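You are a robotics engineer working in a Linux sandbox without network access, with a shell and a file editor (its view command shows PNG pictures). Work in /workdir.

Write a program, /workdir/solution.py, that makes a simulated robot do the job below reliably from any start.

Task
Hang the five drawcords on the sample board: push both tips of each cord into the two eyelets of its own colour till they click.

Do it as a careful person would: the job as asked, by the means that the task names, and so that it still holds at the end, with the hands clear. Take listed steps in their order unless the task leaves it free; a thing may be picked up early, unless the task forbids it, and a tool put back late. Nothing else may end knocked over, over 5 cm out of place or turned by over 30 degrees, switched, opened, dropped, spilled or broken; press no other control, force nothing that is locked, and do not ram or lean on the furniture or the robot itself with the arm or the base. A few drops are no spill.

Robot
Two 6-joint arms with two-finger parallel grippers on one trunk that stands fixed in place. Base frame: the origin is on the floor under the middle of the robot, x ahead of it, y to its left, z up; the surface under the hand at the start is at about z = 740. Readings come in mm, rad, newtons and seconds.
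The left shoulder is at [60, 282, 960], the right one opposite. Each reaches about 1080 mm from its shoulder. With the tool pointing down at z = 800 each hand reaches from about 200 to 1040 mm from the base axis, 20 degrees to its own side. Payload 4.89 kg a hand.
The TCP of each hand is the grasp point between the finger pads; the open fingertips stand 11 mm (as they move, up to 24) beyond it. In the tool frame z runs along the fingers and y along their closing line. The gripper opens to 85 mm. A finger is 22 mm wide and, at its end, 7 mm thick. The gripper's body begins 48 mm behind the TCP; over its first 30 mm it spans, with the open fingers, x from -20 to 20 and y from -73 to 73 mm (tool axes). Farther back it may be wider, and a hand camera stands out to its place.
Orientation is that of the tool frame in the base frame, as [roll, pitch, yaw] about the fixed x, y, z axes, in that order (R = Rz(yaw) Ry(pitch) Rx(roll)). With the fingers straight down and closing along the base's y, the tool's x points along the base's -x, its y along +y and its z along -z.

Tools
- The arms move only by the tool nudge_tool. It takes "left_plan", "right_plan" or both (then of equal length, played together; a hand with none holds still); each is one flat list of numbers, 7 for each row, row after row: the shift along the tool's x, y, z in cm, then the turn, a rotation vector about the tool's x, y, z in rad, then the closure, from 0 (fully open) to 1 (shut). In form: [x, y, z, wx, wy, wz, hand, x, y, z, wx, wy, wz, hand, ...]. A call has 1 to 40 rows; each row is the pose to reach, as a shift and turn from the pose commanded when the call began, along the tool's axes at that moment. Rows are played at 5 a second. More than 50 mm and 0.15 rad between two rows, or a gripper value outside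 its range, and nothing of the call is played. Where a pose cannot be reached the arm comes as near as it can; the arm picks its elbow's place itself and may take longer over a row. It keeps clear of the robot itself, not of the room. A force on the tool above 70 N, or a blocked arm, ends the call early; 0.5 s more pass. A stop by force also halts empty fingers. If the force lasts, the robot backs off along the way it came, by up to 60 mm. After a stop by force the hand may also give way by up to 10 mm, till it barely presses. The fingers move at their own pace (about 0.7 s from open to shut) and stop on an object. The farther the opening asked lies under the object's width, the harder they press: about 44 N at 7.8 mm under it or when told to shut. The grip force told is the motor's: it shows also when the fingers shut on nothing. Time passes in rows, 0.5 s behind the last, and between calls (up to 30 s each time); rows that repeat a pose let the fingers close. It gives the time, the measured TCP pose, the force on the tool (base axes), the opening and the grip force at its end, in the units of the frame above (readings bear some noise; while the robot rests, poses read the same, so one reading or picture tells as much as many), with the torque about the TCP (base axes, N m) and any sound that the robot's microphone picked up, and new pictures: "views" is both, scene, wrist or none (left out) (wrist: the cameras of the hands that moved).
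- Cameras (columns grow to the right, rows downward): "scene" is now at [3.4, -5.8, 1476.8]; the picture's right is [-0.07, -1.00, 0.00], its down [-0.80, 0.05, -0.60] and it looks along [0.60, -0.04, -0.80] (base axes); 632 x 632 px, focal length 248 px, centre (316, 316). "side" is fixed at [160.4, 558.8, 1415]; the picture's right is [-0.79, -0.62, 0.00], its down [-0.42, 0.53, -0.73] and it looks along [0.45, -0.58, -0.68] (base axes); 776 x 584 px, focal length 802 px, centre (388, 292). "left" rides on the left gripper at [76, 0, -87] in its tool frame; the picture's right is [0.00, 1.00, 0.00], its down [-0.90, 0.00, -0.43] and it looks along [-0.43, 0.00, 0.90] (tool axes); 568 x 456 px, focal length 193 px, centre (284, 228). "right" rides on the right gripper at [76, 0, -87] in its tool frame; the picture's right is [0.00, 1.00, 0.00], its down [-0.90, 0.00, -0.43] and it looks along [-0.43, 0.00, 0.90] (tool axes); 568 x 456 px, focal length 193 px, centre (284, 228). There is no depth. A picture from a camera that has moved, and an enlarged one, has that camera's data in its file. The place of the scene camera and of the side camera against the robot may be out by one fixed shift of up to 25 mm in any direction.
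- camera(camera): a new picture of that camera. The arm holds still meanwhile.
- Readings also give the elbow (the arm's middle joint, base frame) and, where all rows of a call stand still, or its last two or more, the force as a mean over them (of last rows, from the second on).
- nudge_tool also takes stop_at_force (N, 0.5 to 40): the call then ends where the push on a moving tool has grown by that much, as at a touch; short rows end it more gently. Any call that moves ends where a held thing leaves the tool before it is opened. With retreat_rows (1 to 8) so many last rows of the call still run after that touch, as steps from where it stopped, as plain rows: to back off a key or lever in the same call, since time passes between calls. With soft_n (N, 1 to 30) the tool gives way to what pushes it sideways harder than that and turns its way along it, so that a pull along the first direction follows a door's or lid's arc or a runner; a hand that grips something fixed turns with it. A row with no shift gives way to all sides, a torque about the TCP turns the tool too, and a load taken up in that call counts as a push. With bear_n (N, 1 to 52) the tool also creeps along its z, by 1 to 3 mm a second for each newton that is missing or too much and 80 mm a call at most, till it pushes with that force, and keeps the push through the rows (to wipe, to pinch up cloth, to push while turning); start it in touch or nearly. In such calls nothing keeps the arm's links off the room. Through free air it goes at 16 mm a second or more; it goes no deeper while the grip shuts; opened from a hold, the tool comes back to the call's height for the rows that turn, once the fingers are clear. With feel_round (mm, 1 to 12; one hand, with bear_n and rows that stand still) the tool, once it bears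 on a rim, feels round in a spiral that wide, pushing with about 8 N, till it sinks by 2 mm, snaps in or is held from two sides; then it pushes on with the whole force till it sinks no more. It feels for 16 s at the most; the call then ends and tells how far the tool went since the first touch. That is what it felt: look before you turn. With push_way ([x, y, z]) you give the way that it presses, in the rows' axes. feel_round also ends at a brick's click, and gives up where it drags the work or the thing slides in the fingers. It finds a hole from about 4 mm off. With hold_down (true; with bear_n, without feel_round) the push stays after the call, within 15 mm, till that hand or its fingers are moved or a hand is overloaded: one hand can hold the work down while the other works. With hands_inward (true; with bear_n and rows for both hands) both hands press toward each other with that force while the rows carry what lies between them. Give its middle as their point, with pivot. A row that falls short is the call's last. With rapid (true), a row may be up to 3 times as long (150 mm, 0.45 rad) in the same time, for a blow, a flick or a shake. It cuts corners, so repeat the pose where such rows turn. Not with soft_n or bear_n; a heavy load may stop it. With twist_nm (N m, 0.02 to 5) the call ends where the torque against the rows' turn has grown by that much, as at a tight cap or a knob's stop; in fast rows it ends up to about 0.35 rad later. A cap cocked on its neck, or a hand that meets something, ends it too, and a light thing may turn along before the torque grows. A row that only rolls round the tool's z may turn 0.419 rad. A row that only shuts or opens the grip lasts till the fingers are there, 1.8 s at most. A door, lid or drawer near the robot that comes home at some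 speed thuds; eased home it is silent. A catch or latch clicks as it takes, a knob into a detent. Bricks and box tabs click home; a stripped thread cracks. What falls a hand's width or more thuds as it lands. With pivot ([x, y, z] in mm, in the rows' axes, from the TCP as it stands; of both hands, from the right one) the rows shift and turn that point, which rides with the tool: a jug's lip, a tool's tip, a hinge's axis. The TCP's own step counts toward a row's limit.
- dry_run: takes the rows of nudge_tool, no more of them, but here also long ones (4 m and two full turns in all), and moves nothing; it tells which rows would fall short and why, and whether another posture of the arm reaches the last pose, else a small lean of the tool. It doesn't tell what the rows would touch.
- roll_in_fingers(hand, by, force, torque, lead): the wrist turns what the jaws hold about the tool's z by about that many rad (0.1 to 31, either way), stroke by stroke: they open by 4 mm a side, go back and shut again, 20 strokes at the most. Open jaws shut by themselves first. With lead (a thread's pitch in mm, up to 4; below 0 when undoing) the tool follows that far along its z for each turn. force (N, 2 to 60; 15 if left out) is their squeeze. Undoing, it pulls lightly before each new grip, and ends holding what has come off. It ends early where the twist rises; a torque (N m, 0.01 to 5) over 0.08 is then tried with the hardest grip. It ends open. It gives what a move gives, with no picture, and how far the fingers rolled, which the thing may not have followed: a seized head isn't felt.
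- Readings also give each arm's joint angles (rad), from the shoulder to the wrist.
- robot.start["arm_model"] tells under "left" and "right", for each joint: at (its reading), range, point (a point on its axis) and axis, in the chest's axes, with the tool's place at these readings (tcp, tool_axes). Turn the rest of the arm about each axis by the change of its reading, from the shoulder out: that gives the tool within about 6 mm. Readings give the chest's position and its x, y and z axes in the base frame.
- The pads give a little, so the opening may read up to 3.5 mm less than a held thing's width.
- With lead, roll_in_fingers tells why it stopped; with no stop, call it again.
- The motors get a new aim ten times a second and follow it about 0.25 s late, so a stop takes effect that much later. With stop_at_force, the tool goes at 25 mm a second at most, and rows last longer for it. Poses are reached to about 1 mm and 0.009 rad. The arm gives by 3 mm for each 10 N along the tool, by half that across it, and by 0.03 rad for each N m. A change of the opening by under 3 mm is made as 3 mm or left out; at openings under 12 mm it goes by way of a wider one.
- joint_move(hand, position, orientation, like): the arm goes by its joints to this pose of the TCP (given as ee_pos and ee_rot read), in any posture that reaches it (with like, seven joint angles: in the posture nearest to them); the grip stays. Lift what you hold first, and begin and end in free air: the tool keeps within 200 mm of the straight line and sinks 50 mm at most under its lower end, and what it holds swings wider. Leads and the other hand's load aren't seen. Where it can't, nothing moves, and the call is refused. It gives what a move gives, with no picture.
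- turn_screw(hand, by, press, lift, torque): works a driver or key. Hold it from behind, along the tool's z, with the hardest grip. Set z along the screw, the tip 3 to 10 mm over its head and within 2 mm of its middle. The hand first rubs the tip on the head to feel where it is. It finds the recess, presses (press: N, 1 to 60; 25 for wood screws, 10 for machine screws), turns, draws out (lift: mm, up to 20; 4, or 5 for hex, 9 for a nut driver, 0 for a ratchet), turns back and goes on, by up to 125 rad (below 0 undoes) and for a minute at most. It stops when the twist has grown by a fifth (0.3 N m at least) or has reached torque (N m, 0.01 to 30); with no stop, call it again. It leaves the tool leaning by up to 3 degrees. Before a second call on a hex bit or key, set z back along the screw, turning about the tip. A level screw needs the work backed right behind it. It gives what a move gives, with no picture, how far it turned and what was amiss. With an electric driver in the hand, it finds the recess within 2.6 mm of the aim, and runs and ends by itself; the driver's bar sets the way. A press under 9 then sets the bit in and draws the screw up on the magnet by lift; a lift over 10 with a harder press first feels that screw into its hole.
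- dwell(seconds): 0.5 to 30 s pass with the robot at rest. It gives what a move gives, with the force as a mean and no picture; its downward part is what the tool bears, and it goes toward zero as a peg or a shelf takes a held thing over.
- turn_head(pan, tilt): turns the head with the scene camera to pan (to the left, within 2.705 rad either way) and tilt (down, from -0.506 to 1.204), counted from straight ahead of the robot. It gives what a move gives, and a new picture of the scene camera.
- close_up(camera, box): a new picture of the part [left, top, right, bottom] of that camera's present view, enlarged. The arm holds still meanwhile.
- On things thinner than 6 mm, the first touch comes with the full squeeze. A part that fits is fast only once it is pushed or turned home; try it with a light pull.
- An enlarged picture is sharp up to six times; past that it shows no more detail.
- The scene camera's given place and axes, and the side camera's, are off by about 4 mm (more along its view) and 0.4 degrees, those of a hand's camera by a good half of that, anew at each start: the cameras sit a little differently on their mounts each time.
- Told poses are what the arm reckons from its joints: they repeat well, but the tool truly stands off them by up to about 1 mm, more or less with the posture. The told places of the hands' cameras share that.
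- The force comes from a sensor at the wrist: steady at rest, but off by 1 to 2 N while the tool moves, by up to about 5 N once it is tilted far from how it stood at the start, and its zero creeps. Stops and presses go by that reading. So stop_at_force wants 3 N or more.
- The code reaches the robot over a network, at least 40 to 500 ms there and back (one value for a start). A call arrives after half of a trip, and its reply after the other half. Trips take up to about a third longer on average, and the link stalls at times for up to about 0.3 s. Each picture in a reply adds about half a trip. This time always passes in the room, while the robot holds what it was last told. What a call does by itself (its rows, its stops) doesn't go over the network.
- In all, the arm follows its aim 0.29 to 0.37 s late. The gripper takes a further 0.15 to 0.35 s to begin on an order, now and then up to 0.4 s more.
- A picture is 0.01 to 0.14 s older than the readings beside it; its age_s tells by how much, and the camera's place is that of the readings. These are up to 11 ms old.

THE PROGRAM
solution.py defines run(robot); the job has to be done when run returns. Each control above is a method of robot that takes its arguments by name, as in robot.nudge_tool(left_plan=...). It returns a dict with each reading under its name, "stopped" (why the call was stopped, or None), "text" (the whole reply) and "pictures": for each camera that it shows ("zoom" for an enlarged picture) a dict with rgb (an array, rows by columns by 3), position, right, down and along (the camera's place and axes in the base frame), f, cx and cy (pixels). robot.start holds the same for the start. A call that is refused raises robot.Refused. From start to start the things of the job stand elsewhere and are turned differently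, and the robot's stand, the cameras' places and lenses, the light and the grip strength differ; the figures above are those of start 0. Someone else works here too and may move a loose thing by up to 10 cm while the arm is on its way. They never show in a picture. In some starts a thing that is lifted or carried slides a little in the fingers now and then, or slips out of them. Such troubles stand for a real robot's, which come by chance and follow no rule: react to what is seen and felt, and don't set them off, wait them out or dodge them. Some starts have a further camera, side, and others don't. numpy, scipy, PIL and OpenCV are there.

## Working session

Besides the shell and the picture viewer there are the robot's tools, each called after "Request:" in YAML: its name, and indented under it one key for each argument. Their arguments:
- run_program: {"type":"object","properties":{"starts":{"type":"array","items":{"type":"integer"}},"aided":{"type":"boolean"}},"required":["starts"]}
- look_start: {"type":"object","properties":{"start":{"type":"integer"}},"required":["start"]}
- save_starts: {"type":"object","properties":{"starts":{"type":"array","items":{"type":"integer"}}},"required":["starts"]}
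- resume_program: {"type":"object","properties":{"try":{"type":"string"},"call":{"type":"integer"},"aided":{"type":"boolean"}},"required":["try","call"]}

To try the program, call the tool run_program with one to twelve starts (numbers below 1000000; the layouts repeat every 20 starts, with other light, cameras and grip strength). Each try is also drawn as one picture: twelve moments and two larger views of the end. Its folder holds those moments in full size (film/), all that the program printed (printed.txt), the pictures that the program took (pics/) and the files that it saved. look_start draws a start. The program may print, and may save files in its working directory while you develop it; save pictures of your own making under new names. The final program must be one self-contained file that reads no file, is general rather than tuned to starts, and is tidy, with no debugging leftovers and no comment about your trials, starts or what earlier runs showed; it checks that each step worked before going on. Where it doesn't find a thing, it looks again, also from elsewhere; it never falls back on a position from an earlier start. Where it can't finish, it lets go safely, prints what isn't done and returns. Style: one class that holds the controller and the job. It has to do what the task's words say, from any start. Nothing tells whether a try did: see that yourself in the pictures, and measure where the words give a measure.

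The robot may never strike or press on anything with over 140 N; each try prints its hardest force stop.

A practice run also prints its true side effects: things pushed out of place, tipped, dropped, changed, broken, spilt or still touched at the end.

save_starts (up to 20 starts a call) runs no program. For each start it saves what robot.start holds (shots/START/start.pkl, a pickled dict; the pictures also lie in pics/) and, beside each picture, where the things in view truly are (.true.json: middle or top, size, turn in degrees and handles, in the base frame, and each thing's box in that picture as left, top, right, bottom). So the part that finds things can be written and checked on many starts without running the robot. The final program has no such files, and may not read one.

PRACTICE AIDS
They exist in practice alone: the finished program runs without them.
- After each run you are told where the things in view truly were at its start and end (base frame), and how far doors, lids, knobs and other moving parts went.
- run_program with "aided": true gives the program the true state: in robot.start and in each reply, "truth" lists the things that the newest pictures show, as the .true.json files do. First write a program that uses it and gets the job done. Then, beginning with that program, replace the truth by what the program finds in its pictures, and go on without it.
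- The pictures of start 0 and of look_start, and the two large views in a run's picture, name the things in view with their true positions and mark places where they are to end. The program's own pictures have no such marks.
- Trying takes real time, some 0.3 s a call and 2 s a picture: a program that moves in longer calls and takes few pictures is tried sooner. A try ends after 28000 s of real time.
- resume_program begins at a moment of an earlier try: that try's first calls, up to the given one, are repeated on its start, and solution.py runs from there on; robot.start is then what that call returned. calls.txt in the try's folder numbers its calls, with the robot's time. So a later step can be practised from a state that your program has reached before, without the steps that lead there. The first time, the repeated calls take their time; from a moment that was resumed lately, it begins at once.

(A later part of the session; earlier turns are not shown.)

View /workdir/view/a.png

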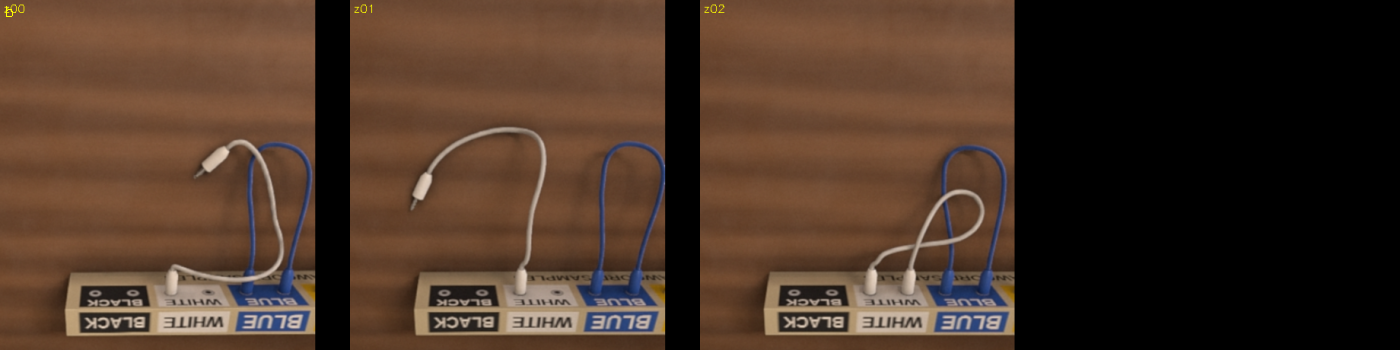

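```bash
cd /workdir && ls && wc -l hanger.py && sed -n 1,420p hanger.py
```

```text
__pycache__
brief.sh
build.sh
closeups.py
cordpics.py
data.py
dev.py
ed.py
exp.py
exp2.py
exp3.py
exp4.py
exp5.py
hanger.py
hanger_v2.py
hanger_v3.py
mont.py
off.py
pics
resume.py
runs
shots
show.sh
solution.py
solution_v1.py
start0
t1.py
t10.py
t2.py
t3.py
t4.py
t5.py
t6.py
t7.py
t8.py
t9.py
tv.py
tv2.py
tv3.py
util.py
view
vis.py
xlib.py
zoomboard.py
1111 hanger.py
"""Hang the five drawcords on the sample board.

The robot maps the table with its hand cameras, does one step and maps it again. A step either lays a cord
aside, or plugs a cord's first tip and leaves the second one lying in front of it, or plugs that second tip.
A kinked cord is combed straight in between, while it hangs by its first tip.

Lengths are in mm and angles in rad. A spot is (x, y, yaw) on the table, a pose is (x, y, z, yaw, pitch, roll)
counted from fingers straight down, and a table map is an array with one cell for each square millimetre.
"""
from functools import cache
from types import SimpleNamespace

import cv2
import numpy as np
from scipy import ndimage
from scipy.optimize import least_squares
from scipy.spatial.transform import Rotation

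COLOURS = ("red", "yellow", "blue", "white", "black")
RED, YELLOW, BLUE, WHITE, BLACK, BARE, OTHER, UNSEEN = range(8)

TABLE_Z = 740.0
MAP_ORIGIN, MAP_SHAPE = np.array([150.0, -550.0]), (950, 1100)
TIP_RADIUS, BARREL_LENGTH, PIN_LENGTH = 6.0, 28.0, 16.0
EYELET_PITCH, EYELET_HEIGHT = 40.0, 52.0
EYELETS = np.array([[0.0, (4.5 - k) * EYELET_PITCH, EYELET_HEIGHT] for k in range(10)])
BOARD_LENGTH, BOARD_DEPTH, BOARD_HEIGHT = 418.0, 25.0, 86.0
LOW, BULKY, TALL = 12.0, 60.0, 300.0  # heights assumed for cords, for other things, and for walls and stands
LOOP_LENGTH, LOOP_WIDTH = 165.0, 90.0  # the strip that a hung cord takes before its eyelets
FREE_TIP = np.array([-175.0, -115.0])  # where the bend in a half-hung cord puts its free tip, from the left eyelet
COMB_END = np.array([-310.0, -140.0])  # where combing a half-hung cord ends, from its eyelet

SIDES = {"left": 1, "right": -1}
ARM_AXIS, ARM_OFFSET, ARM_SPAN = np.array([60.0, 420.0]), 134.0, 803.0
WRIST_AHEAD, WRIST_LEVEL, WRIST_RANGE = 100.0, 718.0, 2.98
WORK_WIDTH = 340.0  # how far to its own side a hand works
DOWN = np.diag([-1.0, 1.0, -1.0])
FINGER_SIDE, FINGER_PAD, FINGER_END = 11.0, 1.5, 8.0
FINGER_LENGTH = 24.0  # from the TCP to the ends of nearly shut fingers
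CLEAR_OF_FINGERS = 0.04  # the slope in a hand's picture below which the fingers may show
WIDE, LOOSE = 0.48, 0.65  # closures: as wide as the next eyelet allows, and letting a bent cord run through
AJAR, SNUG, SHUT = 0.75, 0.82, 1.0  # closures: well clear of a barrel, just clear of it, and gripping
HOLD_BACK = 14.0  # from the front of a barrel to where it is gripped
SLANT = 1.4  # run over drop when a cord is laid down: enough to keep it drawn out
HOVER_Z, CARRY_Z, SURVEY_Z = 880.0, 1090.0, 1120.0
MAX_STEPS, MAX_IDLE = 70, 3


def partner(hand):
    return "left" if hand == "right" else "right"


def turn(yaw):
    """Rotation by yaw about the vertical."""
    return Rotation.from_euler("z", yaw).as_matrix()


def lattice(*axes):
    """All combinations of the given coordinates, as an array of points."""
    return np.stack(np.meshgrid(*axes, indexing="ij"), axis=-1).astype(float)


def patch(along, across, step=1.0):
    """Points that fill a rectangle given by its two (low, high) ranges."""
    return lattice(*(np.arange(low, high + 0.01, step) for low, high in (along, across))).reshape(-1, 2)


def placed(spot, local):
    """Base-frame places of points given in the level frame of a spot (x, y, yaw); heights count from the table."""
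    local = np.asarray(local, float)
    size = local.shape[-1]
    return local @ turn(spot[2])[:size, :size].T + (spot[0], spot[1], TABLE_Z)[:size]


def disc(radius):
    return cv2.getStructuringElement(cv2.MORPH_ELLIPSE, (2 * radius + 1,) * 2)


def grown(mask, radius):
    return cv2.dilate(mask.astype(np.uint8), disc(radius)) > 0


def opened(mask, radius):
    return cv2.morphologyEx(mask.astype(np.uint8), cv2.MORPH_OPEN, disc(radius)) > 0


def sample(grid, places):
    """A table map's values at base-frame places."""
    cells = np.rint(places[..., :2] - MAP_ORIGIN).astype(int)
    return grid[cells[..., 0].clip(0, MAP_SHAPE[0] - 1), cells[..., 1].clip(0, MAP_SHAPE[1] - 1)]


def outline(corners):
    """A table map that is true within the hull of the given places."""
    cells = np.rint(corners[..., 1::-1] - MAP_ORIGIN[::-1]).astype(np.int32).reshape(-1, 2)
    return cv2.fillConvexPoly(np.zeros(MAP_SHAPE, np.uint8), cv2.convexHull(cells), 1) > 0


def project(view, points):
    """Pixel (column, row) of base-frame points."""
    local = (points - view.position) @ view.axes
    return view.centre + view.f * local[..., :2] / np.maximum(local[..., 2:], 1.0)


def rectify(view, image, points):
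    """The image's values at a 2-D lattice of base-frame points; NaN outside the picture."""
    pixels = project(view, points).astype(np.float32)
    return cv2.remap(image, pixels[..., 0], pixels[..., 1], cv2.INTER_LINEAR, borderValue=(np.nan,) * 3)


def tints_of(rgb):
    """Log brightness, log red/green and log blue/green of each pixel, relative to the wood around it."""
    log = np.log(cv2.GaussianBlur(rgb.astype(np.float32), (0, 0), 0.7) + 4.0)
    tints = np.dstack([log[..., 1], log[..., 0] - log[..., 1], log[..., 2] - log[..., 1]])
    brown = (abs(tints[..., 1] - 0.38) < 0.2) & (abs(tints[..., 2] + 0.36) < 0.24)
    overall = np.median(tints[brown] if brown.any() else tints.reshape(-1, 3), axis=0)
    wood = overall
    for _ in range(3):
        weight = (abs(tints - wood) < (0.7, 0.1, 0.1)).all(axis=-1)[..., None].astype(np.float32)
        wood = ((cv2.blur(tints * weight, (61, 61)) + 0.02 * overall)
                / (cv2.blur(weight, (61, 61))[..., None] + 0.02))
    return tints - wood


def classify(tints):
    """A colour, BARE, OTHER or UNSEEN for each tint."""
    light, red, blue = np.moveaxis(tints, -1, 0)
    cool = blue - red
    return np.select(
        [np.isnan(light), (blue < -0.25) & (light > 0.0), red > 0.17, cool > 0.95,
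         (cool > 0.3) & (blue > 0.14) & (light > 0.4), (cool > 0.27) & (light <= 0.4), light > 0.6],
        [UNSEEN, YELLOW, RED, BLUE, WHITE, BLACK, OTHER], BARE).astype(np.uint8)


def steepest(places, slope):
    """Where a slope peaks, to a fraction of a step."""
    peak = int(np.argmax(slope))
    near = slice(max(peak - 6, 0), peak + 7)
    return np.average(places[near], weights=np.maximum(slope[near] - 0.4 * slope[peak], 0.0) + 1e-9)


def mount_error(view, tcp, axes, opening):
    """How far a hand camera truly sits from its told place (tool axes), from the open fingers' grey sides."""
    image = np.log(view.rgb.astype(np.float32) + 4.0)
    edge = opening / 2 + FINGER_PAD
    across, along = edge + np.arange(-8.0, 8.0, 0.1), FINGER_END + np.arange(-9.0, 9.0, 0.1)
    middle = np.arange(-12.0, -4.0, 0.5)

    def brightness(y, z):
        return rectify(view, image, tcp + lattice([FINGER_SIDE], y, z)[0] @ axes.T).mean(axis=-1)

    sides, ends = [], []
    for sign in (1, -1):
        rim, side, link = (np.nan_to_num(brightness(sign * (across + shift), middle).mean(axis=1))
                           for shift in (0.0, 2.5, 6.5))
        inner = steepest(across, ndimage.gaussian_filter1d(rim, 2.5, order=1) * (side - link).clip(0.0))
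        contrast = (brightness(sign * (inner + np.arange(0.5, 2.0, 0.2)), along).mean(axis=0)
                    - brightness(sign * (inner - np.arange(0.4, 1.0, 0.2)), along).mean(axis=0))
        sides.append(sign * inner)
        ends.append(steepest(along, -ndimage.gaussian_filter1d(contrast.clip(0.0), 3.0, order=1)))
    if abs(ends[0] - ends[1]) > 2.5:
        return None
    told = (view.position - tcp) @ axes
    seen = np.array([FINGER_SIDE, np.mean(sides), np.mean(ends)])
    scale = 2 * edge / (sides[0] - sides[1])
    return np.array([FINGER_SIDE, 0.0, FINGER_END]) + scale * (told - seen) - told


def find_panels(view):
    """The board's rough spot and its colours from left to right, or None where the view shows no such row."""
    labels = classify(view.tints).astype(np.float32)
    marks = np.vstack([lattice([0.0], [-30, 0, 30], [42, 58]).reshape(-1, 3),
                       lattice([5.0, 20.0], [-32, 32], [BOARD_HEIGHT]).reshape(-1, 3)])
    marks = marks + lattice([0.0], np.arange(2, -3, -1) * 2 * EYELET_PITCH, [0.0]).reshape(5, 1, 3)
    places = patch((450, 950), (-250, 250), 5.0)
    best, found = 2.8, None
    for yaw in np.radians(np.arange(-24, 25, 4)):
        points = np.pad(places, ((0, 0), (0, 1)))[:, None] + placed((0, 0, yaw), marks.reshape(-1, 3))
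        pixels = project(view, points).astype(np.float32)
        seen = cv2.remap(labels, pixels[..., 0], pixels[..., 1], cv2.INTER_NEAREST, borderValue=UNSEEN)
        shares = np.stack([(seen.reshape(len(places), 5, -1) == colour).mean(axis=2) for colour in range(5)], axis=2)
        order = shares.argmax(axis=2)
        scores = shares.max(axis=2).sum(axis=1) * (np.sort(order, axis=1) == range(5)).all(axis=1)
        index = int(scores.argmax())
        if scores[index] > best:
            best, found = scores[index], (np.append(places[index], yaw), order[index].tolist())
    return found


def fit_eyelets(view, board):
    """The board's spot that puts its ten eyelets where the view shows dark holes in metal rings, or None."""
    image = np.log(view.rgb.astype(np.float32) + 4.0)
    radius = np.linalg.norm(lattice(*[np.arange(-7.0, 7.1, 0.5)] * 2), axis=-1)
    ring = ((radius > 3.0) & (radius < 5.5)).astype(np.float32)
    hole = (radius < 2.0).astype(np.float32)
    for window in (16.0, 4.0):
        offsets = lattice([0.0], *[np.arange(-window - 7, window + 7.1, 0.5)] * 2)[0]
        pixels = []
        for eyelet in EYELETS:
            points = placed(board, eyelet + offsets)
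            seen = np.nan_to_num(rectify(view, image, points).min(axis=-1))
            mean = cv2.filter2D(seen, -1, ring / ring.sum())
            spread = np.sqrt(np.abs(cv2.filter2D(seen ** 2, -1, ring / ring.sum()) - mean ** 2))
            match = (mean - spread - cv2.filter2D(seen, -1, hole / hole.sum()))[14:-14, 14:-14]
            pixels.append(project(view, points[14:-14, 14:-14].reshape(-1, 3)[match.argmax()]))
        fit = least_squares(lambda s: (project(view, placed(s[:3], EYELETS + (0, 0, s[3]))) - pixels).ravel(),
                            np.append(board, 0.0), loss="cauchy", x_scale=(1, 1, 0.005, 1))
        board = fit.x[:3]
    agreeing = np.linalg.norm(fit.fun.reshape(-1, 2), axis=1) < 2.0
    return board if agreeing.sum() >= 8 and abs(fit.x[3]) < 5.0 else None


def table_edge(view, board):
    """Where the table ends before the board: the first sharp line that runs across the view."""
    along = np.arange(-600.0, -300.0)
    tints = rectify(view, view.tints, placed(board, lattice(along, np.arange(-300.0, 300.0, 3.0), [0.0])[:, :, 0]))
    change = np.linalg.norm(tints[6:] - tints[:-6], axis=-1)
    sharp = (change > 0.2).sum(axis=1) > 0.45 * np.maximum(np.isfinite(change).sum(axis=1), 60)
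    return along[3:-3][sharp].max() if sharp.any() else along[0]


def behind_board(camera, board):
    """A table map of what the board covers or hides from a camera at this place, at the tips' height."""
    rays = placed(board, lattice([-2.0, BOARD_DEPTH + 5], [-BOARD_LENGTH / 2 - 3, BOARD_LENGTH / 2 + 3],
                                 [0.0, BOARD_HEIGHT + 4]).reshape(-1, 3)) - camera
    return outline(camera + rays * (TABLE_Z + TIP_RADIUS - camera[2]) / rays[:, 2:])


def table_labels(view, board):
    """A table map of what the view shows at the tips' height, with the board and what it hides left unseen."""
    cells = lattice(*(low + np.arange(size) for low, size in zip(MAP_ORIGIN, MAP_SHAPE)), [TABLE_Z + TIP_RADIUS])
    tints = rectify(view, view.tints, cells[:, :, 0])
    labels = classify(tints)
    neutral = (labels == WHITE) | (labels == BLACK)
    neutral_near_blue = neutral & grown(labels == BLUE, 1)
    neutral &= ~neutral_near_blue
    light = cv2.GaussianBlur(np.where(neutral, tints[..., 0] - 0.33, 0.0), (0, 0), 1.5)
    labels[neutral] = np.where(light[neutral] > 0.0, WHITE, BLACK)
    labels[neutral_near_blue] = BLUE
    labels[behind_board(view.position, board)] = UNSEEN
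    return labels


def find_tips(mask):
    """Up to two spots (x, y, yaw) of the fronts of the tip barrels in one cord's mask, best first."""
    parts = ((1.0, patch((-19, -1), (-4, 4), 2.0)), (0.3, patch((-24, -21), (-2, 2), 2.0)),
             (-0.3, patch((-19, -1), (8, 10), 2.0)), (-0.3, patch((-19, -1), (-10, -8), 2.0)),
             (-0.2, patch((1, 3), (4, 6))), (-0.2, patch((1, 3), (-6, -4))),
             (-0.1, patch((-28, -25), (5, 7))), (-0.1, patch((-28, -25), (-7, -5))),
             (-0.15, patch((19, 29), (-3, 3), 2.0)), (0.3, patch((-2, -1), (-5, 5))))
    shape = np.vstack([points for _, points in parts]) + (10.0, 0.0)
    weights = np.concatenate([np.full(len(points), weight / len(points)) for weight, points in parts])
    tail = lattice(np.arange(-19.0, -35.0, -3.0), np.linspace(-1, 1, 13))
    tail[..., 1] *= 0.5 * -tail[..., 0] - 7.0
    middles = np.argwhere(cv2.erode(mask.astype(np.uint8), disc(4))) + MAP_ORIGIN
    if not len(middles):
        return []
    yaws = np.radians(np.arange(-180, 180, 4))
    scores = np.stack([sample(mask, middles[:, None] + placed((0, 0, yaw), shape)) @ weights
                       + 0.4 * sample(mask, middles[:, None, None] + placed((0, 0, yaw), tail)).any(axis=2).mean(axis=1)
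                       for yaw in yaws], axis=1)
    tips = []
    while len(tips) < 2 and scores.max() > 1.55:
        middle, yaw = np.unravel_index(scores.argmax(), scores.shape)
        near = np.linalg.norm(middles - middles[middle], axis=1)
        good = (scores - scores.max() + 0.06).clip(0.0) * (near < 4)[:, None] * (np.cos(yaws - yaws[yaw]) > 0.9)
        heading = np.angle(good.sum(axis=0) @ np.exp(1j * yaws))
        front = good.sum(axis=1) @ middles / good.sum() + placed((0, 0, heading), (10.0, 0.0))
        tips.append(np.append(front, heading))
        scores[(abs((middles - middles[middle]) @ turn(heading)[:2, :2]) < (18, 8)).all(axis=1)] = 0.0
    return tips


def depth_gauge(view, mask, place):
    """A function that tells how far inside a picture's mask the points near a place are seen, in mm."""
    depths = ndimage.distance_transform_edt(mask) - ndimage.distance_transform_edt(~mask)
    depths = ndimage.gaussian_filter(depths, 1.5) * ((place - view.position) @ view.axes[:, 2]) / view.f
    return lambda points: ndimage.map_coordinates(depths.T, np.moveaxis(project(view, points), -1, 0), order=1, cval=-9)


def fit_tip(views, colour, spot):
    """The tip near a spot whose outline fits all the views: its grip point's x, y, z, its yaw and its tilt, or None."""
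    place = placed(spot, (0.0, 0.0, TIP_RADIUS))
    gauges = [depth_gauge(view, np.isin(classify(view.tints), (colour, WHITE, BLACK, OTHER)), place) for view in views]
    ring = [(5 * np.cos(angle), 5 * np.sin(angle)) for angle in np.arange(8) * np.pi / 4]
    # Points on the barrel's axis, on its rim, on the pin and beyond it; each with the depths that count, and a weight.
    marks = np.array([(x, 0, 0, -9, min(6.5, 16.5 + 0.5 * x, 3 - 0.6 * x), 0.11) for x in range(-26, 0, 3)]
                     + [(-1.5, *side, -3, 0.7, 0.25) for side in ring]
                     + [(x, 0, 0, -2, 1.3, 0.12) for x in (5, 8, 11, 14)]
                     + [(21, *side, -3.5, 0, -0.05) for side in ring])

    def merit(tips):
        axes = Rotation.from_euler("YZ", tips[:, :2:-1] * (1, -1)).as_matrix()
        points = tips[:, None, :3] + (marks[:, :3] + (HOLD_BACK, 0, 0)) @ axes
        return np.mean([gauge(points).clip(marks[:, 3], marks[:, 4]) @ marks[:, 5] for gauge in gauges], axis=0)

    middles = placed(spot, lattice(*[np.arange(-24, 25, 2)] * 2, np.arange(6, 40, 2)).reshape(-1, 3))
    middles = middles[np.argsort(-np.min([gauge(middles) for gauge in gauges], axis=0))[:80]]
    angles = np.radians(lattice(np.arange(0, 360, 12), np.arange(-72, 73, 12)).reshape(-1, 2))
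    tips = np.hstack([np.repeat(middles, len(angles), axis=0), np.tile(angles, (len(middles), 1))])
    random = np.random.default_rng(0)
    for keep, spread in ((1000, 1.5), (300, 1.0), (50, 0.7), (10, 0.4), (3, 0.2)):
        tips = np.repeat(tips[np.argsort(-merit(tips))[:keep]], 12000 // keep, axis=0)
        tips += spread * random.normal(size=tips.shape) * (1.0, 1.0, 1.0, 0.08, 0.08)
    merits = merit(tips)
    return tips[merits.argmax()] if merits.max() > 6.8 else None


def heading(hand, place):
    """The tool's yaw at which the wrist stands in the middle of its range."""
    x, y = place[:2] - ARM_AXIS * (1, SIDES[hand])
    return np.arctan2(y, x) + SIDES[hand] * np.arcsin(ARM_OFFSET / np.hypot(x, y))


def wrist_yaw(hand, spot):
    """The yaw nearest to the spot's that the wrist can take there."""
    middle = heading(hand, spot)
    return middle + np.clip((spot[2] - middle + np.pi) % (2 * np.pi) - np.pi, -WRIST_RANGE, WRIST_RANGE)


def longest_reach(z):
    """How far from its first axis an arm holds the tool upright at this height."""
    return np.hypot(np.sqrt(ARM_SPAN ** 2 - (z - WRIST_LEVEL) ** 2) + WRIST_AHEAD, ARM_OFFSET)


def reaches(hand, places):
    """Whether the hand can work at these places, clear of the resting hand and of the walls."""
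    x, y = places[..., 0], places[..., 1] * SIDES[hand]
    radius = np.hypot(x - ARM_AXIS[0], y - ARM_AXIS[1])
    return (radius > 330.0) & (radius < longest_reach(TABLE_Z + BULKY)) & (y > -140.0) & (y < WORK_WIDTH)


def upright(hand, place, z, yaw):
    """The pose with the fingers straight down over a place, or as near to it as the arm's length and wrist allow."""
    axis = ARM_AXIS * (1, SIDES[hand])
    arm = place[:2] - axis
    place = axis + arm * min(1.0, longest_reach(z) / np.linalg.norm(arm))
    middle = heading(hand, place)
    return np.array([*place, z, np.clip(yaw, middle - WRIST_RANGE, middle + WRIST_RANGE), 0.0, 0.0])


def tool_axes(pose):
    return Rotation.from_euler("ZYX", pose[3:]).as_matrix() @ DOWN


@cache
def hand_hull(thickness):
    """Points on the underside of a hand that stands on the table, with its fingers round something this thick."""
    inner = thickness / 2 + 3.0
    parts = ((patch((-7, 13), (inner, 19), 2.0), 0.0), (patch((-7, 13), (-19, -inner), 2.0), 0.0),
             (patch((-16, 16), (-44, 44), 4.0), 30.0), (patch((-24, 24), (-68, 68), 4.0), 72.0),
             (patch((-104, 48), (-48, 48), 8.0), 96.0), (patch((-32, 32), (-80, 80), 8.0), 96.0))
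    return np.vstack([np.column_stack([points, np.full(len(points), height)]) for points, height in parts])


def hand_fits(heights, spot, thickness, pitch=0.0):
    """Whether the hand can come down at a spot round something this thick without meeting anything."""
    hull = Rotation.from_euler("ZY", (spot[2], pitch)).apply(hand_hull(thickness).copy())
    return (sample(heights, spot[:2] + hull[:, :2]) > hull[:, 2].clip(0.0)).sum() <= 3


def find_cord(mask):
    """The most cord-like group of cells in one colour's mask, or None."""
    count, groups = cv2.connectedComponents(grown(mask, 10).astype(np.uint8))
    thick = np.bincount(groups[opened(mask, 4)], minlength=count)
    thin = np.bincount(groups[mask], minlength=count) - thick
    scores = (thin + 2 * np.minimum(thick, 600)) * (thin > 0.5 * thick) * (thin > 300)
    return mask & (groups == scores.argmax()) if scores.any() else None


def find_barrels(cord):
    """The middles of a cord's thick parts, the largest first."""
    _, _, sizes, middles = cv2.connectedComponentsWithStats(opened(cord, 4).astype(np.uint8))
    return middles[1:, ::-1][np.argsort(-sizes[1:, cv2.CC_STAT_AREA])] + MAP_ORIGIN


def is_folded(cord, spot):
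    """Whether the cord turns sharply aside behind the barrel that lies at this spot."""
    fan = lattice(np.arange(-18.0, -43.0, -3.0), np.linspace(-1, 1, 21))
    fan[..., 1] *= 0.5 * fan[..., 0]
    return sample(cord, placed(spot, fan)).any(axis=1).mean() < 0.6


def pinch_spots(cord):
    """Spots along a cord's bare stretches, those farthest from its tips first."""
    barrels = opened(cord, 4)
    depth = cv2.GaussianBlur(cord.astype(np.float32), (0, 0), 1.5)
    places = np.argwhere((depth > 0.6) & ~grown(barrels, 14))[::3] + MAP_ORIGIN
    yaws = np.radians(np.arange(0, 180, 10))
    line = patch((-11, 11), (0, 0))
    along = np.stack([sample(depth, places[:, None] + placed((0, 0, yaw), line)).mean(axis=1) for yaw in yaws], axis=1)
    if not len(places):
        return np.zeros((0, 3))
    merit = 60.0 * along.max(axis=1)
    if barrels.any():
        merit += sample(ndimage.distance_transform_edt(~barrels), places).clip(0.0, 125.0)
    order = [index for index in np.argsort(-merit) if along[index].max() > 0.5]
    return np.column_stack([places, yaws[along.argmax(axis=1)]])[order]


class CordHanger:
    """Drives the two arms and hangs the cords. A step that goes wrong raises RuntimeError."""

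    def __init__(self, robot):
        self.robot = robot
        self.readings = robot.start
        self.closure = dict.fromkeys(SIDES, 0.0)
        self.mount = {hand: np.zeros(3) for hand in SIDES}
        self.lens = {hand: self.lens_of(hand, robot.start["pictures"][hand]) for hand in SIDES}
        self.snapped = False
        self.board = None
        self.edge = None  # where the table ends, in the board's frame
        self.order = []  # the colours along the board, from left to right
        self.labels = np.full(MAP_SHAPE, UNSEEN, np.uint8)
        self.heights = np.zeros(MAP_SHAPE)
        self.cords = {}  # the cells of each cord that is not hung yet
        self.filled = set()  # the eyelets with a tip in them, as last seen
        self.clicked = set()  # those whose tip was heard to go home
        self.grip_z = TABLE_Z + FINGER_LENGTH  # the TCP's height when the held thing lay on the table
        self.tilt = 0.0  # how far the held tip points upward when the fingers point straight down
```

```bash
cd /workdir && sed -n 420,790p hanger.py
```

```text
        self.tilt = 0.0  # how far the held tip points upward when the fingers point straight down
        self.refuge = None  # the spot where a held tip is to be put back if its step fails
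        self.misses = []  # the spots where a grasp failed
        self.target = None  # the colour that is being hung
        self.laid = set()  # the colours that were laid aside since a first tip was last taken
        self.unruly = set()  # the colours whose cords may be kinked, so that their tips need not lie flat
        self.balks = 0  # how often in a row a tip has failed to click
        self.idle = 0  # how many surveys in a row have shown no cord that can be taken
        self.combs = [0] * len(COLOURS)  # how often each cord has been combed since its first tip was plugged

    # Motion

    def pose(self, hand):
        position = np.array(self.readings[hand + "_ee_pos"])
        angles = Rotation.from_matrix(self.axes(hand) @ DOWN).as_euler("ZYX")
        middle = heading(hand, position)
        return np.array([*position, middle + (angles[0] - middle + np.pi) % (2 * np.pi) - np.pi, *angles[1:]])

    def axes(self, hand):
        return Rotation.from_euler("xyz", self.readings[hand + "_ee_rot"]).as_matrix()

    def opening(self, hand):
        return self.readings[hand + "_gripper_width"]

    def holds(self, hand):
        return self.closure[hand] == SHUT and self.opening(hand) > 1.5

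    def heard(self, sound):
        return any(line.startswith("heard") and sound in line for line in self.readings["text"].splitlines())

    def play(self, rows, **options):
        """Play up to 40 poses for each hand in one call."""
        plans = {}
        for hand, poses in rows.items():
            position, axes = self.pose(hand)[:3], self.axes(hand)
            plans[hand + "_plan"] = [
                float(value) for pose in poses for value in (
                    *((pose[:3] - position) @ axes / 10.0),
                    *Rotation.from_matrix(axes.T @ tool_axes(pose)).as_rotvec(), self.closure[hand])]
        self.readings = self.robot.nudge_tool(**plans, **options)
        self.snapped |= self.heard("snap")
        if self.heard("pop") and self.target is not None:
            self.clicked -= set(self.eyelets_of(self.target))

    def rows_through(self, hand, path, step):
        rows = [self.pose(hand)]
        for pose in path:
            change = pose - rows[-1]
            count = int(max(np.linalg.norm(change[:3]) / step, np.linalg.norm(change[3:]) / 0.12)) + 1
            rows += list(np.linspace(rows[-1], pose, count + 1)[1:])
        return rows[1:]

    def move(self, paths, step=40.0):
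        """Take the hands together through their lists of poses, at most step mm a row."""
        rows = {hand: self.rows_through(hand, path, step) for hand, path in paths.items() if path}
        length = max(map(len, rows.values()), default=0)
        rows = {hand: poses + poses[-1:] * (length - len(poses)) for hand, poses in rows.items()}
        for first in range(0, length, 40):
            part = {hand: poses[first:first + 40] for hand, poses in rows.items()}
            self.play(part)
            if self.readings["stopped"]:
                raise RuntimeError(f"a move was stopped: {self.readings['stopped']}")
            if any(np.linalg.norm(self.pose(hand)[:3] - poses[-1][:3]) > 12.0 for hand, poses in part.items()):
                raise RuntimeError("a hand fell short of where it was sent")

    def feel(self, hand, pose, force, step=3.0):
        """Go slowly toward a pose; true if a touch ended the move."""
        self.play({hand: self.rows_through(hand, [pose], step)[:40]}, stop_at_force=force)
        return bool(self.readings["stopped"])

    def set_fingers(self, hand, closure):
        self.closure[hand] = closure
        self.play({hand: [self.pose(hand)]})

    def rise(self, hand, z):
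        """The way straight up to a height."""
        pose = self.pose(hand)
        levels = np.linspace(pose[2], z, max(int(np.ceil((z - pose[2] - 3.0) / 80.0)), 0) + 1)[1:]
        return [upright(hand, pose, level, pose[3]) for level in levels]

    def rest(self, hand):
        """The way to where a hand waits while the other works."""
        return self.rise(hand, HOVER_Z) + [np.array([470.0, 330.0 * SIDES[hand], SURVEY_Z, 0.0, 0.0, 0.0])]

    # Seeing

    def lens_of(self, hand, picture):
        """A hand camera's full view in the tool frame."""
        axes = self.axes(hand)
        return SimpleNamespace(
            position=(np.array(picture["position"]) - self.readings[hand + "_ee_pos"]) @ axes,
            axes=axes.T @ np.column_stack([picture[name] for name in ("right", "down", "along")]),
            f=picture["f"], centre=np.array([picture["cx"], picture["cy"]]), size=picture["rgb"].shape[1::-1])

    def look(self, hand, points, with_fingers=False):
        """A hand camera's view, enlarged to take in the given points."""
        lens, axes = self.lens[hand], self.axes(hand)
        pixels = project(lens, (points.reshape(-1, 3) - self.pose(hand)[:3]) @ axes)
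        bottom = lens.size[1] if with_fingers else lens.centre[1] + CLEAR_OF_FINGERS * lens.f
        pixels = pixels.clip(0, (lens.size[0], bottom))
        box = [int(value) for value in (*pixels.min(axis=0), *pixels.max(axis=0))]
        picture = self.robot.close_up(camera=hand, box=box)["pictures"]["zoom"]
        view = SimpleNamespace(
            rgb=picture["rgb"], tints=tints_of(picture["rgb"]), position=picture["position"] + axes @ self.mount[hand],
            axes=np.column_stack([picture[name] for name in ("right", "down", "along")]),
            f=picture["f"], centre=np.array([picture["cx"], picture["cy"]]) - 0.5)
        view.tints[max(int(view.centre[1] + CLEAR_OF_FINGERS * view.f), 0):] = np.nan
        return view

    def calibrate(self, hand):
        """Find where the hand's camera truly sits, from the open fingers."""
        for _ in range(4):
            tcp, axes = self.pose(hand)[:3], self.axes(hand)
            view = self.look(hand, tcp + lattice([FINGER_SIDE], [-56, 56], [-18, 22]) @ axes.T, with_fingers=True)
            error = mount_error(view, tcp, axes, self.opening(hand))
            if error is not None:
                self.mount[hand] = error
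                return
            self.move({hand: [self.pose(hand) - (30.0, 0, 0, 0, 0, 0)]})

    def locate_board(self):
        """Find the board from high up, then measure it by its eyelets from near by."""
        for hand, x, y in (("right", 500, -20), ("left", 500, 60), ("right", 440, -120), ("left", 600, 0)):
            self.move({other: self.rest(other) for other in SIDES})
            self.move({hand: [np.array([x, y, 1060.0, 0.0, -0.45, 0.0])]})
            found = find_panels(self.look(hand, lattice([520, 950], [-380, 380], [TABLE_Z, TABLE_Z + BOARD_HEIGHT])))
            if found is None:
                continue
            rough, self.order = found
            self.move({hand: [np.array([*placed(rough, (-140.0, 0.0, 170.0)), rough[2], -0.65, 0.0])]})
            view = self.look(hand, placed(rough, lattice([0.0], [-230, 230], [0.0, BOARD_HEIGHT])))
            self.board = fit_eyelets(view, rough)
            if self.board is not None:
                return
        raise RuntimeError("the sample board was not found")

    def map_area(self, hand, along, across):
        """Look at a rectangle given in the board's frame and enter it in the table map."""
        view = self.look(hand, placed(self.board, lattice(along, across, [0.0, EYELET_HEIGHT])))
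        self.enter(view, outline(placed(self.board, lattice(along, across))))
        return view

    def enter(self, view, area):
        labels = table_labels(view, self.board)
        fresh = (labels != UNSEEN) & (area | (self.labels == UNSEEN))
        self.labels[fresh] = labels[fresh]

    def stand_over(self, along, lean):
        """Bring both cameras over the table; after a survey that led to nothing, to other places."""
        along, across = along - 25.0 * self.idle, 170.0 + 25.0 * self.idle
        self.move({hand: self.rise(hand, HOVER_Z) + [
            np.array([*placed(self.board, (along, across * side)), SURVEY_Z, self.board[2], -lean, 0.0])]
            for hand, side in SIDES.items()})

    def survey(self):
        """Map the table before the board, and behind it too if a cord is missing, and see which eyelets are filled."""
        self.labels[:] = UNSEEN
        expected, self.filled = self.filled | self.clicked, set()
        self.stand_over(-140.0, -0.25)
        views = [self.map_area(hand, (-510, -230), (0, 380 * side)) for hand, side in SIDES.items()]
        if self.edge is None:
            self.edge = max(table_edge(view, self.board) for view in views)
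        self.stand_over(-140.0, 0.1)
        for hand, side in SIDES.items():
            view = self.map_area(hand, (-230, 50), (0, 380 * side))
            self.filled |= {k for k in range(len(EYELETS))
                            if EYELETS[k, 1] * side > 0 and self.tip_share(view, k) > (0.35 if k in expected else 0.8)}
        self.clicked &= self.filled
        self.read_map()
        if any(colour not in self.cords or not find_tips(self.cords[colour]) for colour in self.pending()):
            self.stand_over(-20.0, 0.35)
            for hand, side in SIDES.items():
                self.map_area(hand, (20, 320), (0, 340 * side))
            self.read_map()

    def tip_share(self, view, eyelet):
        """How much of a barrel in this eyelet the view shows; a cord that lies across it hides a part."""
        barrel = lattice(np.arange(-20.0, -9.0), np.arange(-3.0, 4.0), [0.0])[:, :, 0]
        labels = classify(rectify(view, view.tints, placed(self.board, EYELETS[eyelet] + barrel)))
        return (labels == self.order[eyelet // 2]).mean()

    def read_map(self):
        """Work out from the table map where the loose cords lie and how high things stand."""
        self.labels[self.strip((-900, self.edge), (-900, 900))] = UNSEEN
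        taken = (self.labels != BARE) & (self.labels != UNSEEN)
        bulky = grown(opened(~opened(~taken, 1), 13), 7)
        self.heights = np.where(opened(taken, 1), LOW, 0.0)
        self.heights[bulky] = BULKY
        wide = opened(bulky | (self.labels == UNSEEN), 35)
        self.heights[bulky & wide & self.strip((BOARD_DEPTH + 40, 900), (-900, 900))] = TALL
        for eyelet in self.filled:
            self.heights[self.strip((-70, 0), EYELETS[eyelet, 1] + (-TIP_RADIUS, TIP_RADIUS))] = BULKY
        self.heights[self.strip((0, BOARD_DEPTH), (-BOARD_LENGTH / 2, BOARD_LENGTH / 2))] = BOARD_HEIGHT
        cords = {colour: find_cord((self.labels == colour) & ~bulky) for colour in self.pending()}
        self.cords = {colour: cord for colour, cord in cords.items() if cord is not None}

    # Planning

    def strip(self, along, across):
        """A table map of a rectangle given in the board's frame."""
        return outline(placed(self.board, lattice(along, across)))

    def eyelets_of(self, colour):
        """The colour's left and right eyelet."""
        return 2 * self.order.index(colour), 2 * self.order.index(colour) + 1

    def pending(self):
        return [colour for colour in self.order if not self.clicked.issuperset(self.eyelets_of(colour))]

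    def is_anchored(self, colour):
        return not self.filled.isdisjoint(self.eyelets_of(colour))

    def lane(self, colour):
        """A table map of where the colour's cord will hang."""
        middle = EYELETS[list(self.eyelets_of(colour)), 1].mean()
        return self.strip((-LOOP_LENGTH, 0), (middle - LOOP_WIDTH / 2, middle + LOOP_WIDTH / 2))

    def comb_line(self, eyelet):
        """Where the cord leaves a tip in this eyelet, and where combing it ends."""
        root, end = placed(self.board, EYELETS[eyelet, :2] + [(-BARREL_LENGTH, 0.0), COMB_END])
        return root, np.maximum(end, (0.0, -WORK_WIDTH))

    def room(self, colour):
        """A table map of what hanging the colour takes: its lane, and the way to where its free tip comes down."""
        left, right = self.eyelets_of(colour)
        if colour in self.unruly:
            return self.lane(colour) | grown(outline(np.array([self.comb_line(left), self.comb_line(right)])), 35)
        along, across = EYELETS[left, :2] + FREE_TIP
        return self.lane(colour) | self.strip((along - 50, along + 50), (across - 45, across + 50))

    def hands_for(self, colour):
        """The hands that reach the colour's eyelets, the nearer one first."""
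        eyelets = placed(self.board, EYELETS[list(self.eyelets_of(colour))])
        hands = sorted(SIDES, key=lambda hand: -SIDES[hand] * eyelets[:, 1].mean())
        return [hand for hand in hands if reaches(hand, eyelets).all()] or hands[:1]

    def grasps(self, colour, hand, by_tip):
        """The spots where the hand can take a cord by a tip, or else by its bare length, best first."""
        cord = self.cords.get(colour)
        if cord is None:
            return []
        if not by_tip:
            spots = [spot + (0, 0, flip) for spot in pinch_spots(cord)
                     for flip in ((0, np.pi) if np.cos(spot[2]) > 0 else (np.pi, 0))]
        elif self.combs[colour]:
            spots = [np.append(middle, self.board[2]) for middle in find_barrels(cord)]
        else:
            spots = [np.append(placed(tip, (-HOLD_BACK - 2.0, 0.0)), tip[2]) for tip in find_tips(cord)]
        heights = self.heights_beside(colour) if by_tip and colour in self.unruly else self.heights
        spots = [np.append(spot[:2], wrist_yaw(hand, spot)) for spot in spots
                 if reaches(hand, spot) and self.misses_at(spot) < 2]
        return [spot for spot in spots if hand_fits(heights, spot, 2 * TIP_RADIUS if by_tip else 8.0)]

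    def misses_at(self, spot):
        return sum(np.linalg.norm(spot[:2] - miss[:2]) < 10.0 for miss in self.misses)

    def heights_beside(self, colour):
        """How high things stand, but for this cord."""
        return np.where(grown(self.cords[colour], 8) & (self.heights == LOW), 0.0, self.heights)

    def tip_grasps(self, colour):
        """Each (hand, spot) that takes one of the cord's tips and can bring it to its eyelet."""
        return [(hand, spot) for hand in self.hands_for(colour) for spot in self.grasps(colour, hand, True)]

    def lies_under(self, colour):
        """The cords that seem to lie across this one: it shows in pieces and they touch it."""
        cord = self.cords[colour]
        _, pieces = cv2.connectedComponents(cord.astype(np.uint8))
        if (np.bincount(pieces[cord]) > 100).sum() < 2:
            return set()
        near = grown(cord, 2)
        return {other for other, cells in self.cords.items() if other != colour and (cells & near).sum() > 10}

    def in_the_way(self, colour):
        """The loose cords that lie in a colour's room or across its cord, the uppermost first."""
        room = self.room(colour)
        others = {other for other, cells in self.cords.items() if other != colour and (cells & room).sum() > 40}
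        others = {other for other in others | self.lies_under(colour) if not self.is_anchored(other)}
        return sorted(others, key=lambda other: len(self.lies_under(other)))

    def bends_right(self, colour, spot):
        """Whether the cord lies to the right of this tip, as it does for the tip that belongs on the left."""
        cells = (np.argwhere(self.cords[colour]) + MAP_ORIGIN - spot[:2]) @ turn(spot[2])[:2, :2]
        return cells[:, 1].sum() < 0.0

    def folds_right(self, colour, spot):
        """Whether the cord leaves the barrel at this spot toward the right."""
        beside = patch((-24, -4), (8, 22))
        left, right = (sample(self.cords[colour], placed(spot, beside * (1, side))).sum() for side in (1, -1))
        return right >= left

    def parking_spot(self, colour, hand):
        """The cost and the best place to lay a cord aside: the spot of its middle, with the yaw toward its tips."""
        pending = self.pending()
        cost = 6.0 * grown((self.heights > 0) & ~grown(self.cords[colour], 3), 10)
        cost += 100.0 * (grown((self.heights > LOW) | (self.labels == UNSEEN), 25) | self.strip((-70, 900), (-900, 900)))
        for other in self.order:
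            if other not in pending:
                cost += 30.0 * grown(self.lane(other), 15)
            elif pending.index(other) < pending.index(colour):
                cost += (40.0 if other == self.target else 3.0) * grown(self.room(other), 10)
        places = placed(self.board, patch((-460, -80), (-340, 340), 15.0))
        places = places[reaches(hand, places)]
        shape = np.vstack([patch((-10, 50), (-60, 60), 10.0), patch((60, 170), (-95, 95), 10.0)])
        brink = self.strip((-900, self.edge + 15.0), (-900, 900))
        options = []
        for yaw in self.board[2] + np.radians(np.arange(0, 360, 30)):
            left_tips = places + placed((0, 0, yaw), (130, 70))
            flipped_tips = places[:, None] + placed((0, 0, yaw), [(-140, -70), (-140, 70)])
            total = (sample(cost, places[:, None] + placed((0, 0, yaw), shape)).mean(axis=1)
                     + 0.3 * sample(cost, places[:, None] + placed((0, 0, yaw), shape + (50, 0))).mean(axis=1)
                     + 5.0 * ~np.any([reaches(owner, left_tips) for owner in self.hands_for(colour)], axis=0)
                     + 50.0 * ~reaches(hand, places + placed((0, 0, yaw), (SLANT * 170, 0)))
                     + 50.0 * sample(brink, flipped_tips).any(axis=1)
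                     + 0.1 * (1.0 - np.cos(yaw - self.board[2])))
            options.append((total.min(), np.append(places[total.argmin()], yaw)))
        return min(options, key=lambda option: option[0])

    # Handling

    def aim(self, hand, colour, spot, by_tip):
        """Hover over a spot and look from near by, till the hand stands over a place where it can take the cord."""
        self.move({partner(hand): self.rest(partner(hand)),
                   hand: [upright(hand, spot, z, spot[2]) for z in (HOVER_Z + 100.0, HOVER_Z)]})
        for _ in range(3):
            window = placed(spot, lattice([-90, 40], [-75, 75], [0.0]))
            area = outline(window)
            self.enter(self.look(hand, window), area)
            self.read_map()
            self.cords[colour] = np.where(area, self.labels == colour, self.cords.get(colour, False))
            spots = [seen for seen in self.grasps(colour, hand, by_tip) if sample(area, seen)
                     and np.linalg.norm(seen[:2] - spot[:2]) < 50.0 and abs(seen[2] - spot[2]) < 1.2]
            if not spots:
                break
            for seen in spots:
                if np.linalg.norm(seen[:2] - spot[:2]) < 12.0 and abs(seen[2] - spot[2]) < 0.3:
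                    return seen
            spot = spots[0]
            self.move({hand: [upright(hand, spot, HOVER_Z, spot[2])]})
        raise RuntimeError(f"the {COLOURS[colour]} cord can't be taken where it was seen")

    def sight(self, hand, colour, spot):
        """Look at a tip from above and from the sides; gives the spot to take it, its height there and its tilt."""
        walls = np.where(self.heights > BOARD_HEIGHT, self.heights, 0.0)

        def serves(pose):
            camera = pose[:3] + tool_axes(pose) @ self.lens[hand].position
            return (-190.0 < SIDES[hand] * pose[1] < 360.0 and hand_fits(walls, pose[[0, 1, 3]], 0.0)
                    and (pose[:2] - spot[:2]) @ turn(spot[2])[:2, 0] > -8.0
                    and not sample(grown(behind_board(camera, self.board), 20), spot))

        views = []
        for stands in (((0, -160), (100, -140), (0, -90)), ((0, 0), (100, 0)), ((0, 160), (100, 140), (0, 90))):
            pose = next(filter(serves, (upright(hand, at, HOVER_Z, spot[2]) for at in placed(spot, stands))), None)
            if pose is not None:
                over = [] if views else [upright(hand, pose, HOVER_Z + 100.0, spot[2])]
                self.move({partner(hand): self.rest(partner(hand)), hand: over + [pose]})
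                views.append(self.look(hand, placed(spot, lattice([-55, 55], [-55, 55], [0, 40]))))
        tip = fit_tip(views, colour, spot) if len(views) > 1 else None
        if tip is None or not -1.2 < tip[4] < 0.72:
            raise RuntimeError(f"the {COLOURS[colour]} cord's tip can't be taken as it lies")
        spot = np.append(tip[:2], wrist_yaw(hand, tip[[0, 1, 3]]))
        self.move({hand: [upright(hand, spot, HOVER_Z, spot[2])]})
        return spot, tip[2] - TABLE_Z, tip[4]

    def pick(self, hand, colour, spot, by_tip):
        """Take a cord at about this spot, by a tip's barrel or else by its bare length.

        A tip that may not lie flat is first measured in space, and the hand leans to take it squarely.
        """
        self.closure[hand] = AJAR
```

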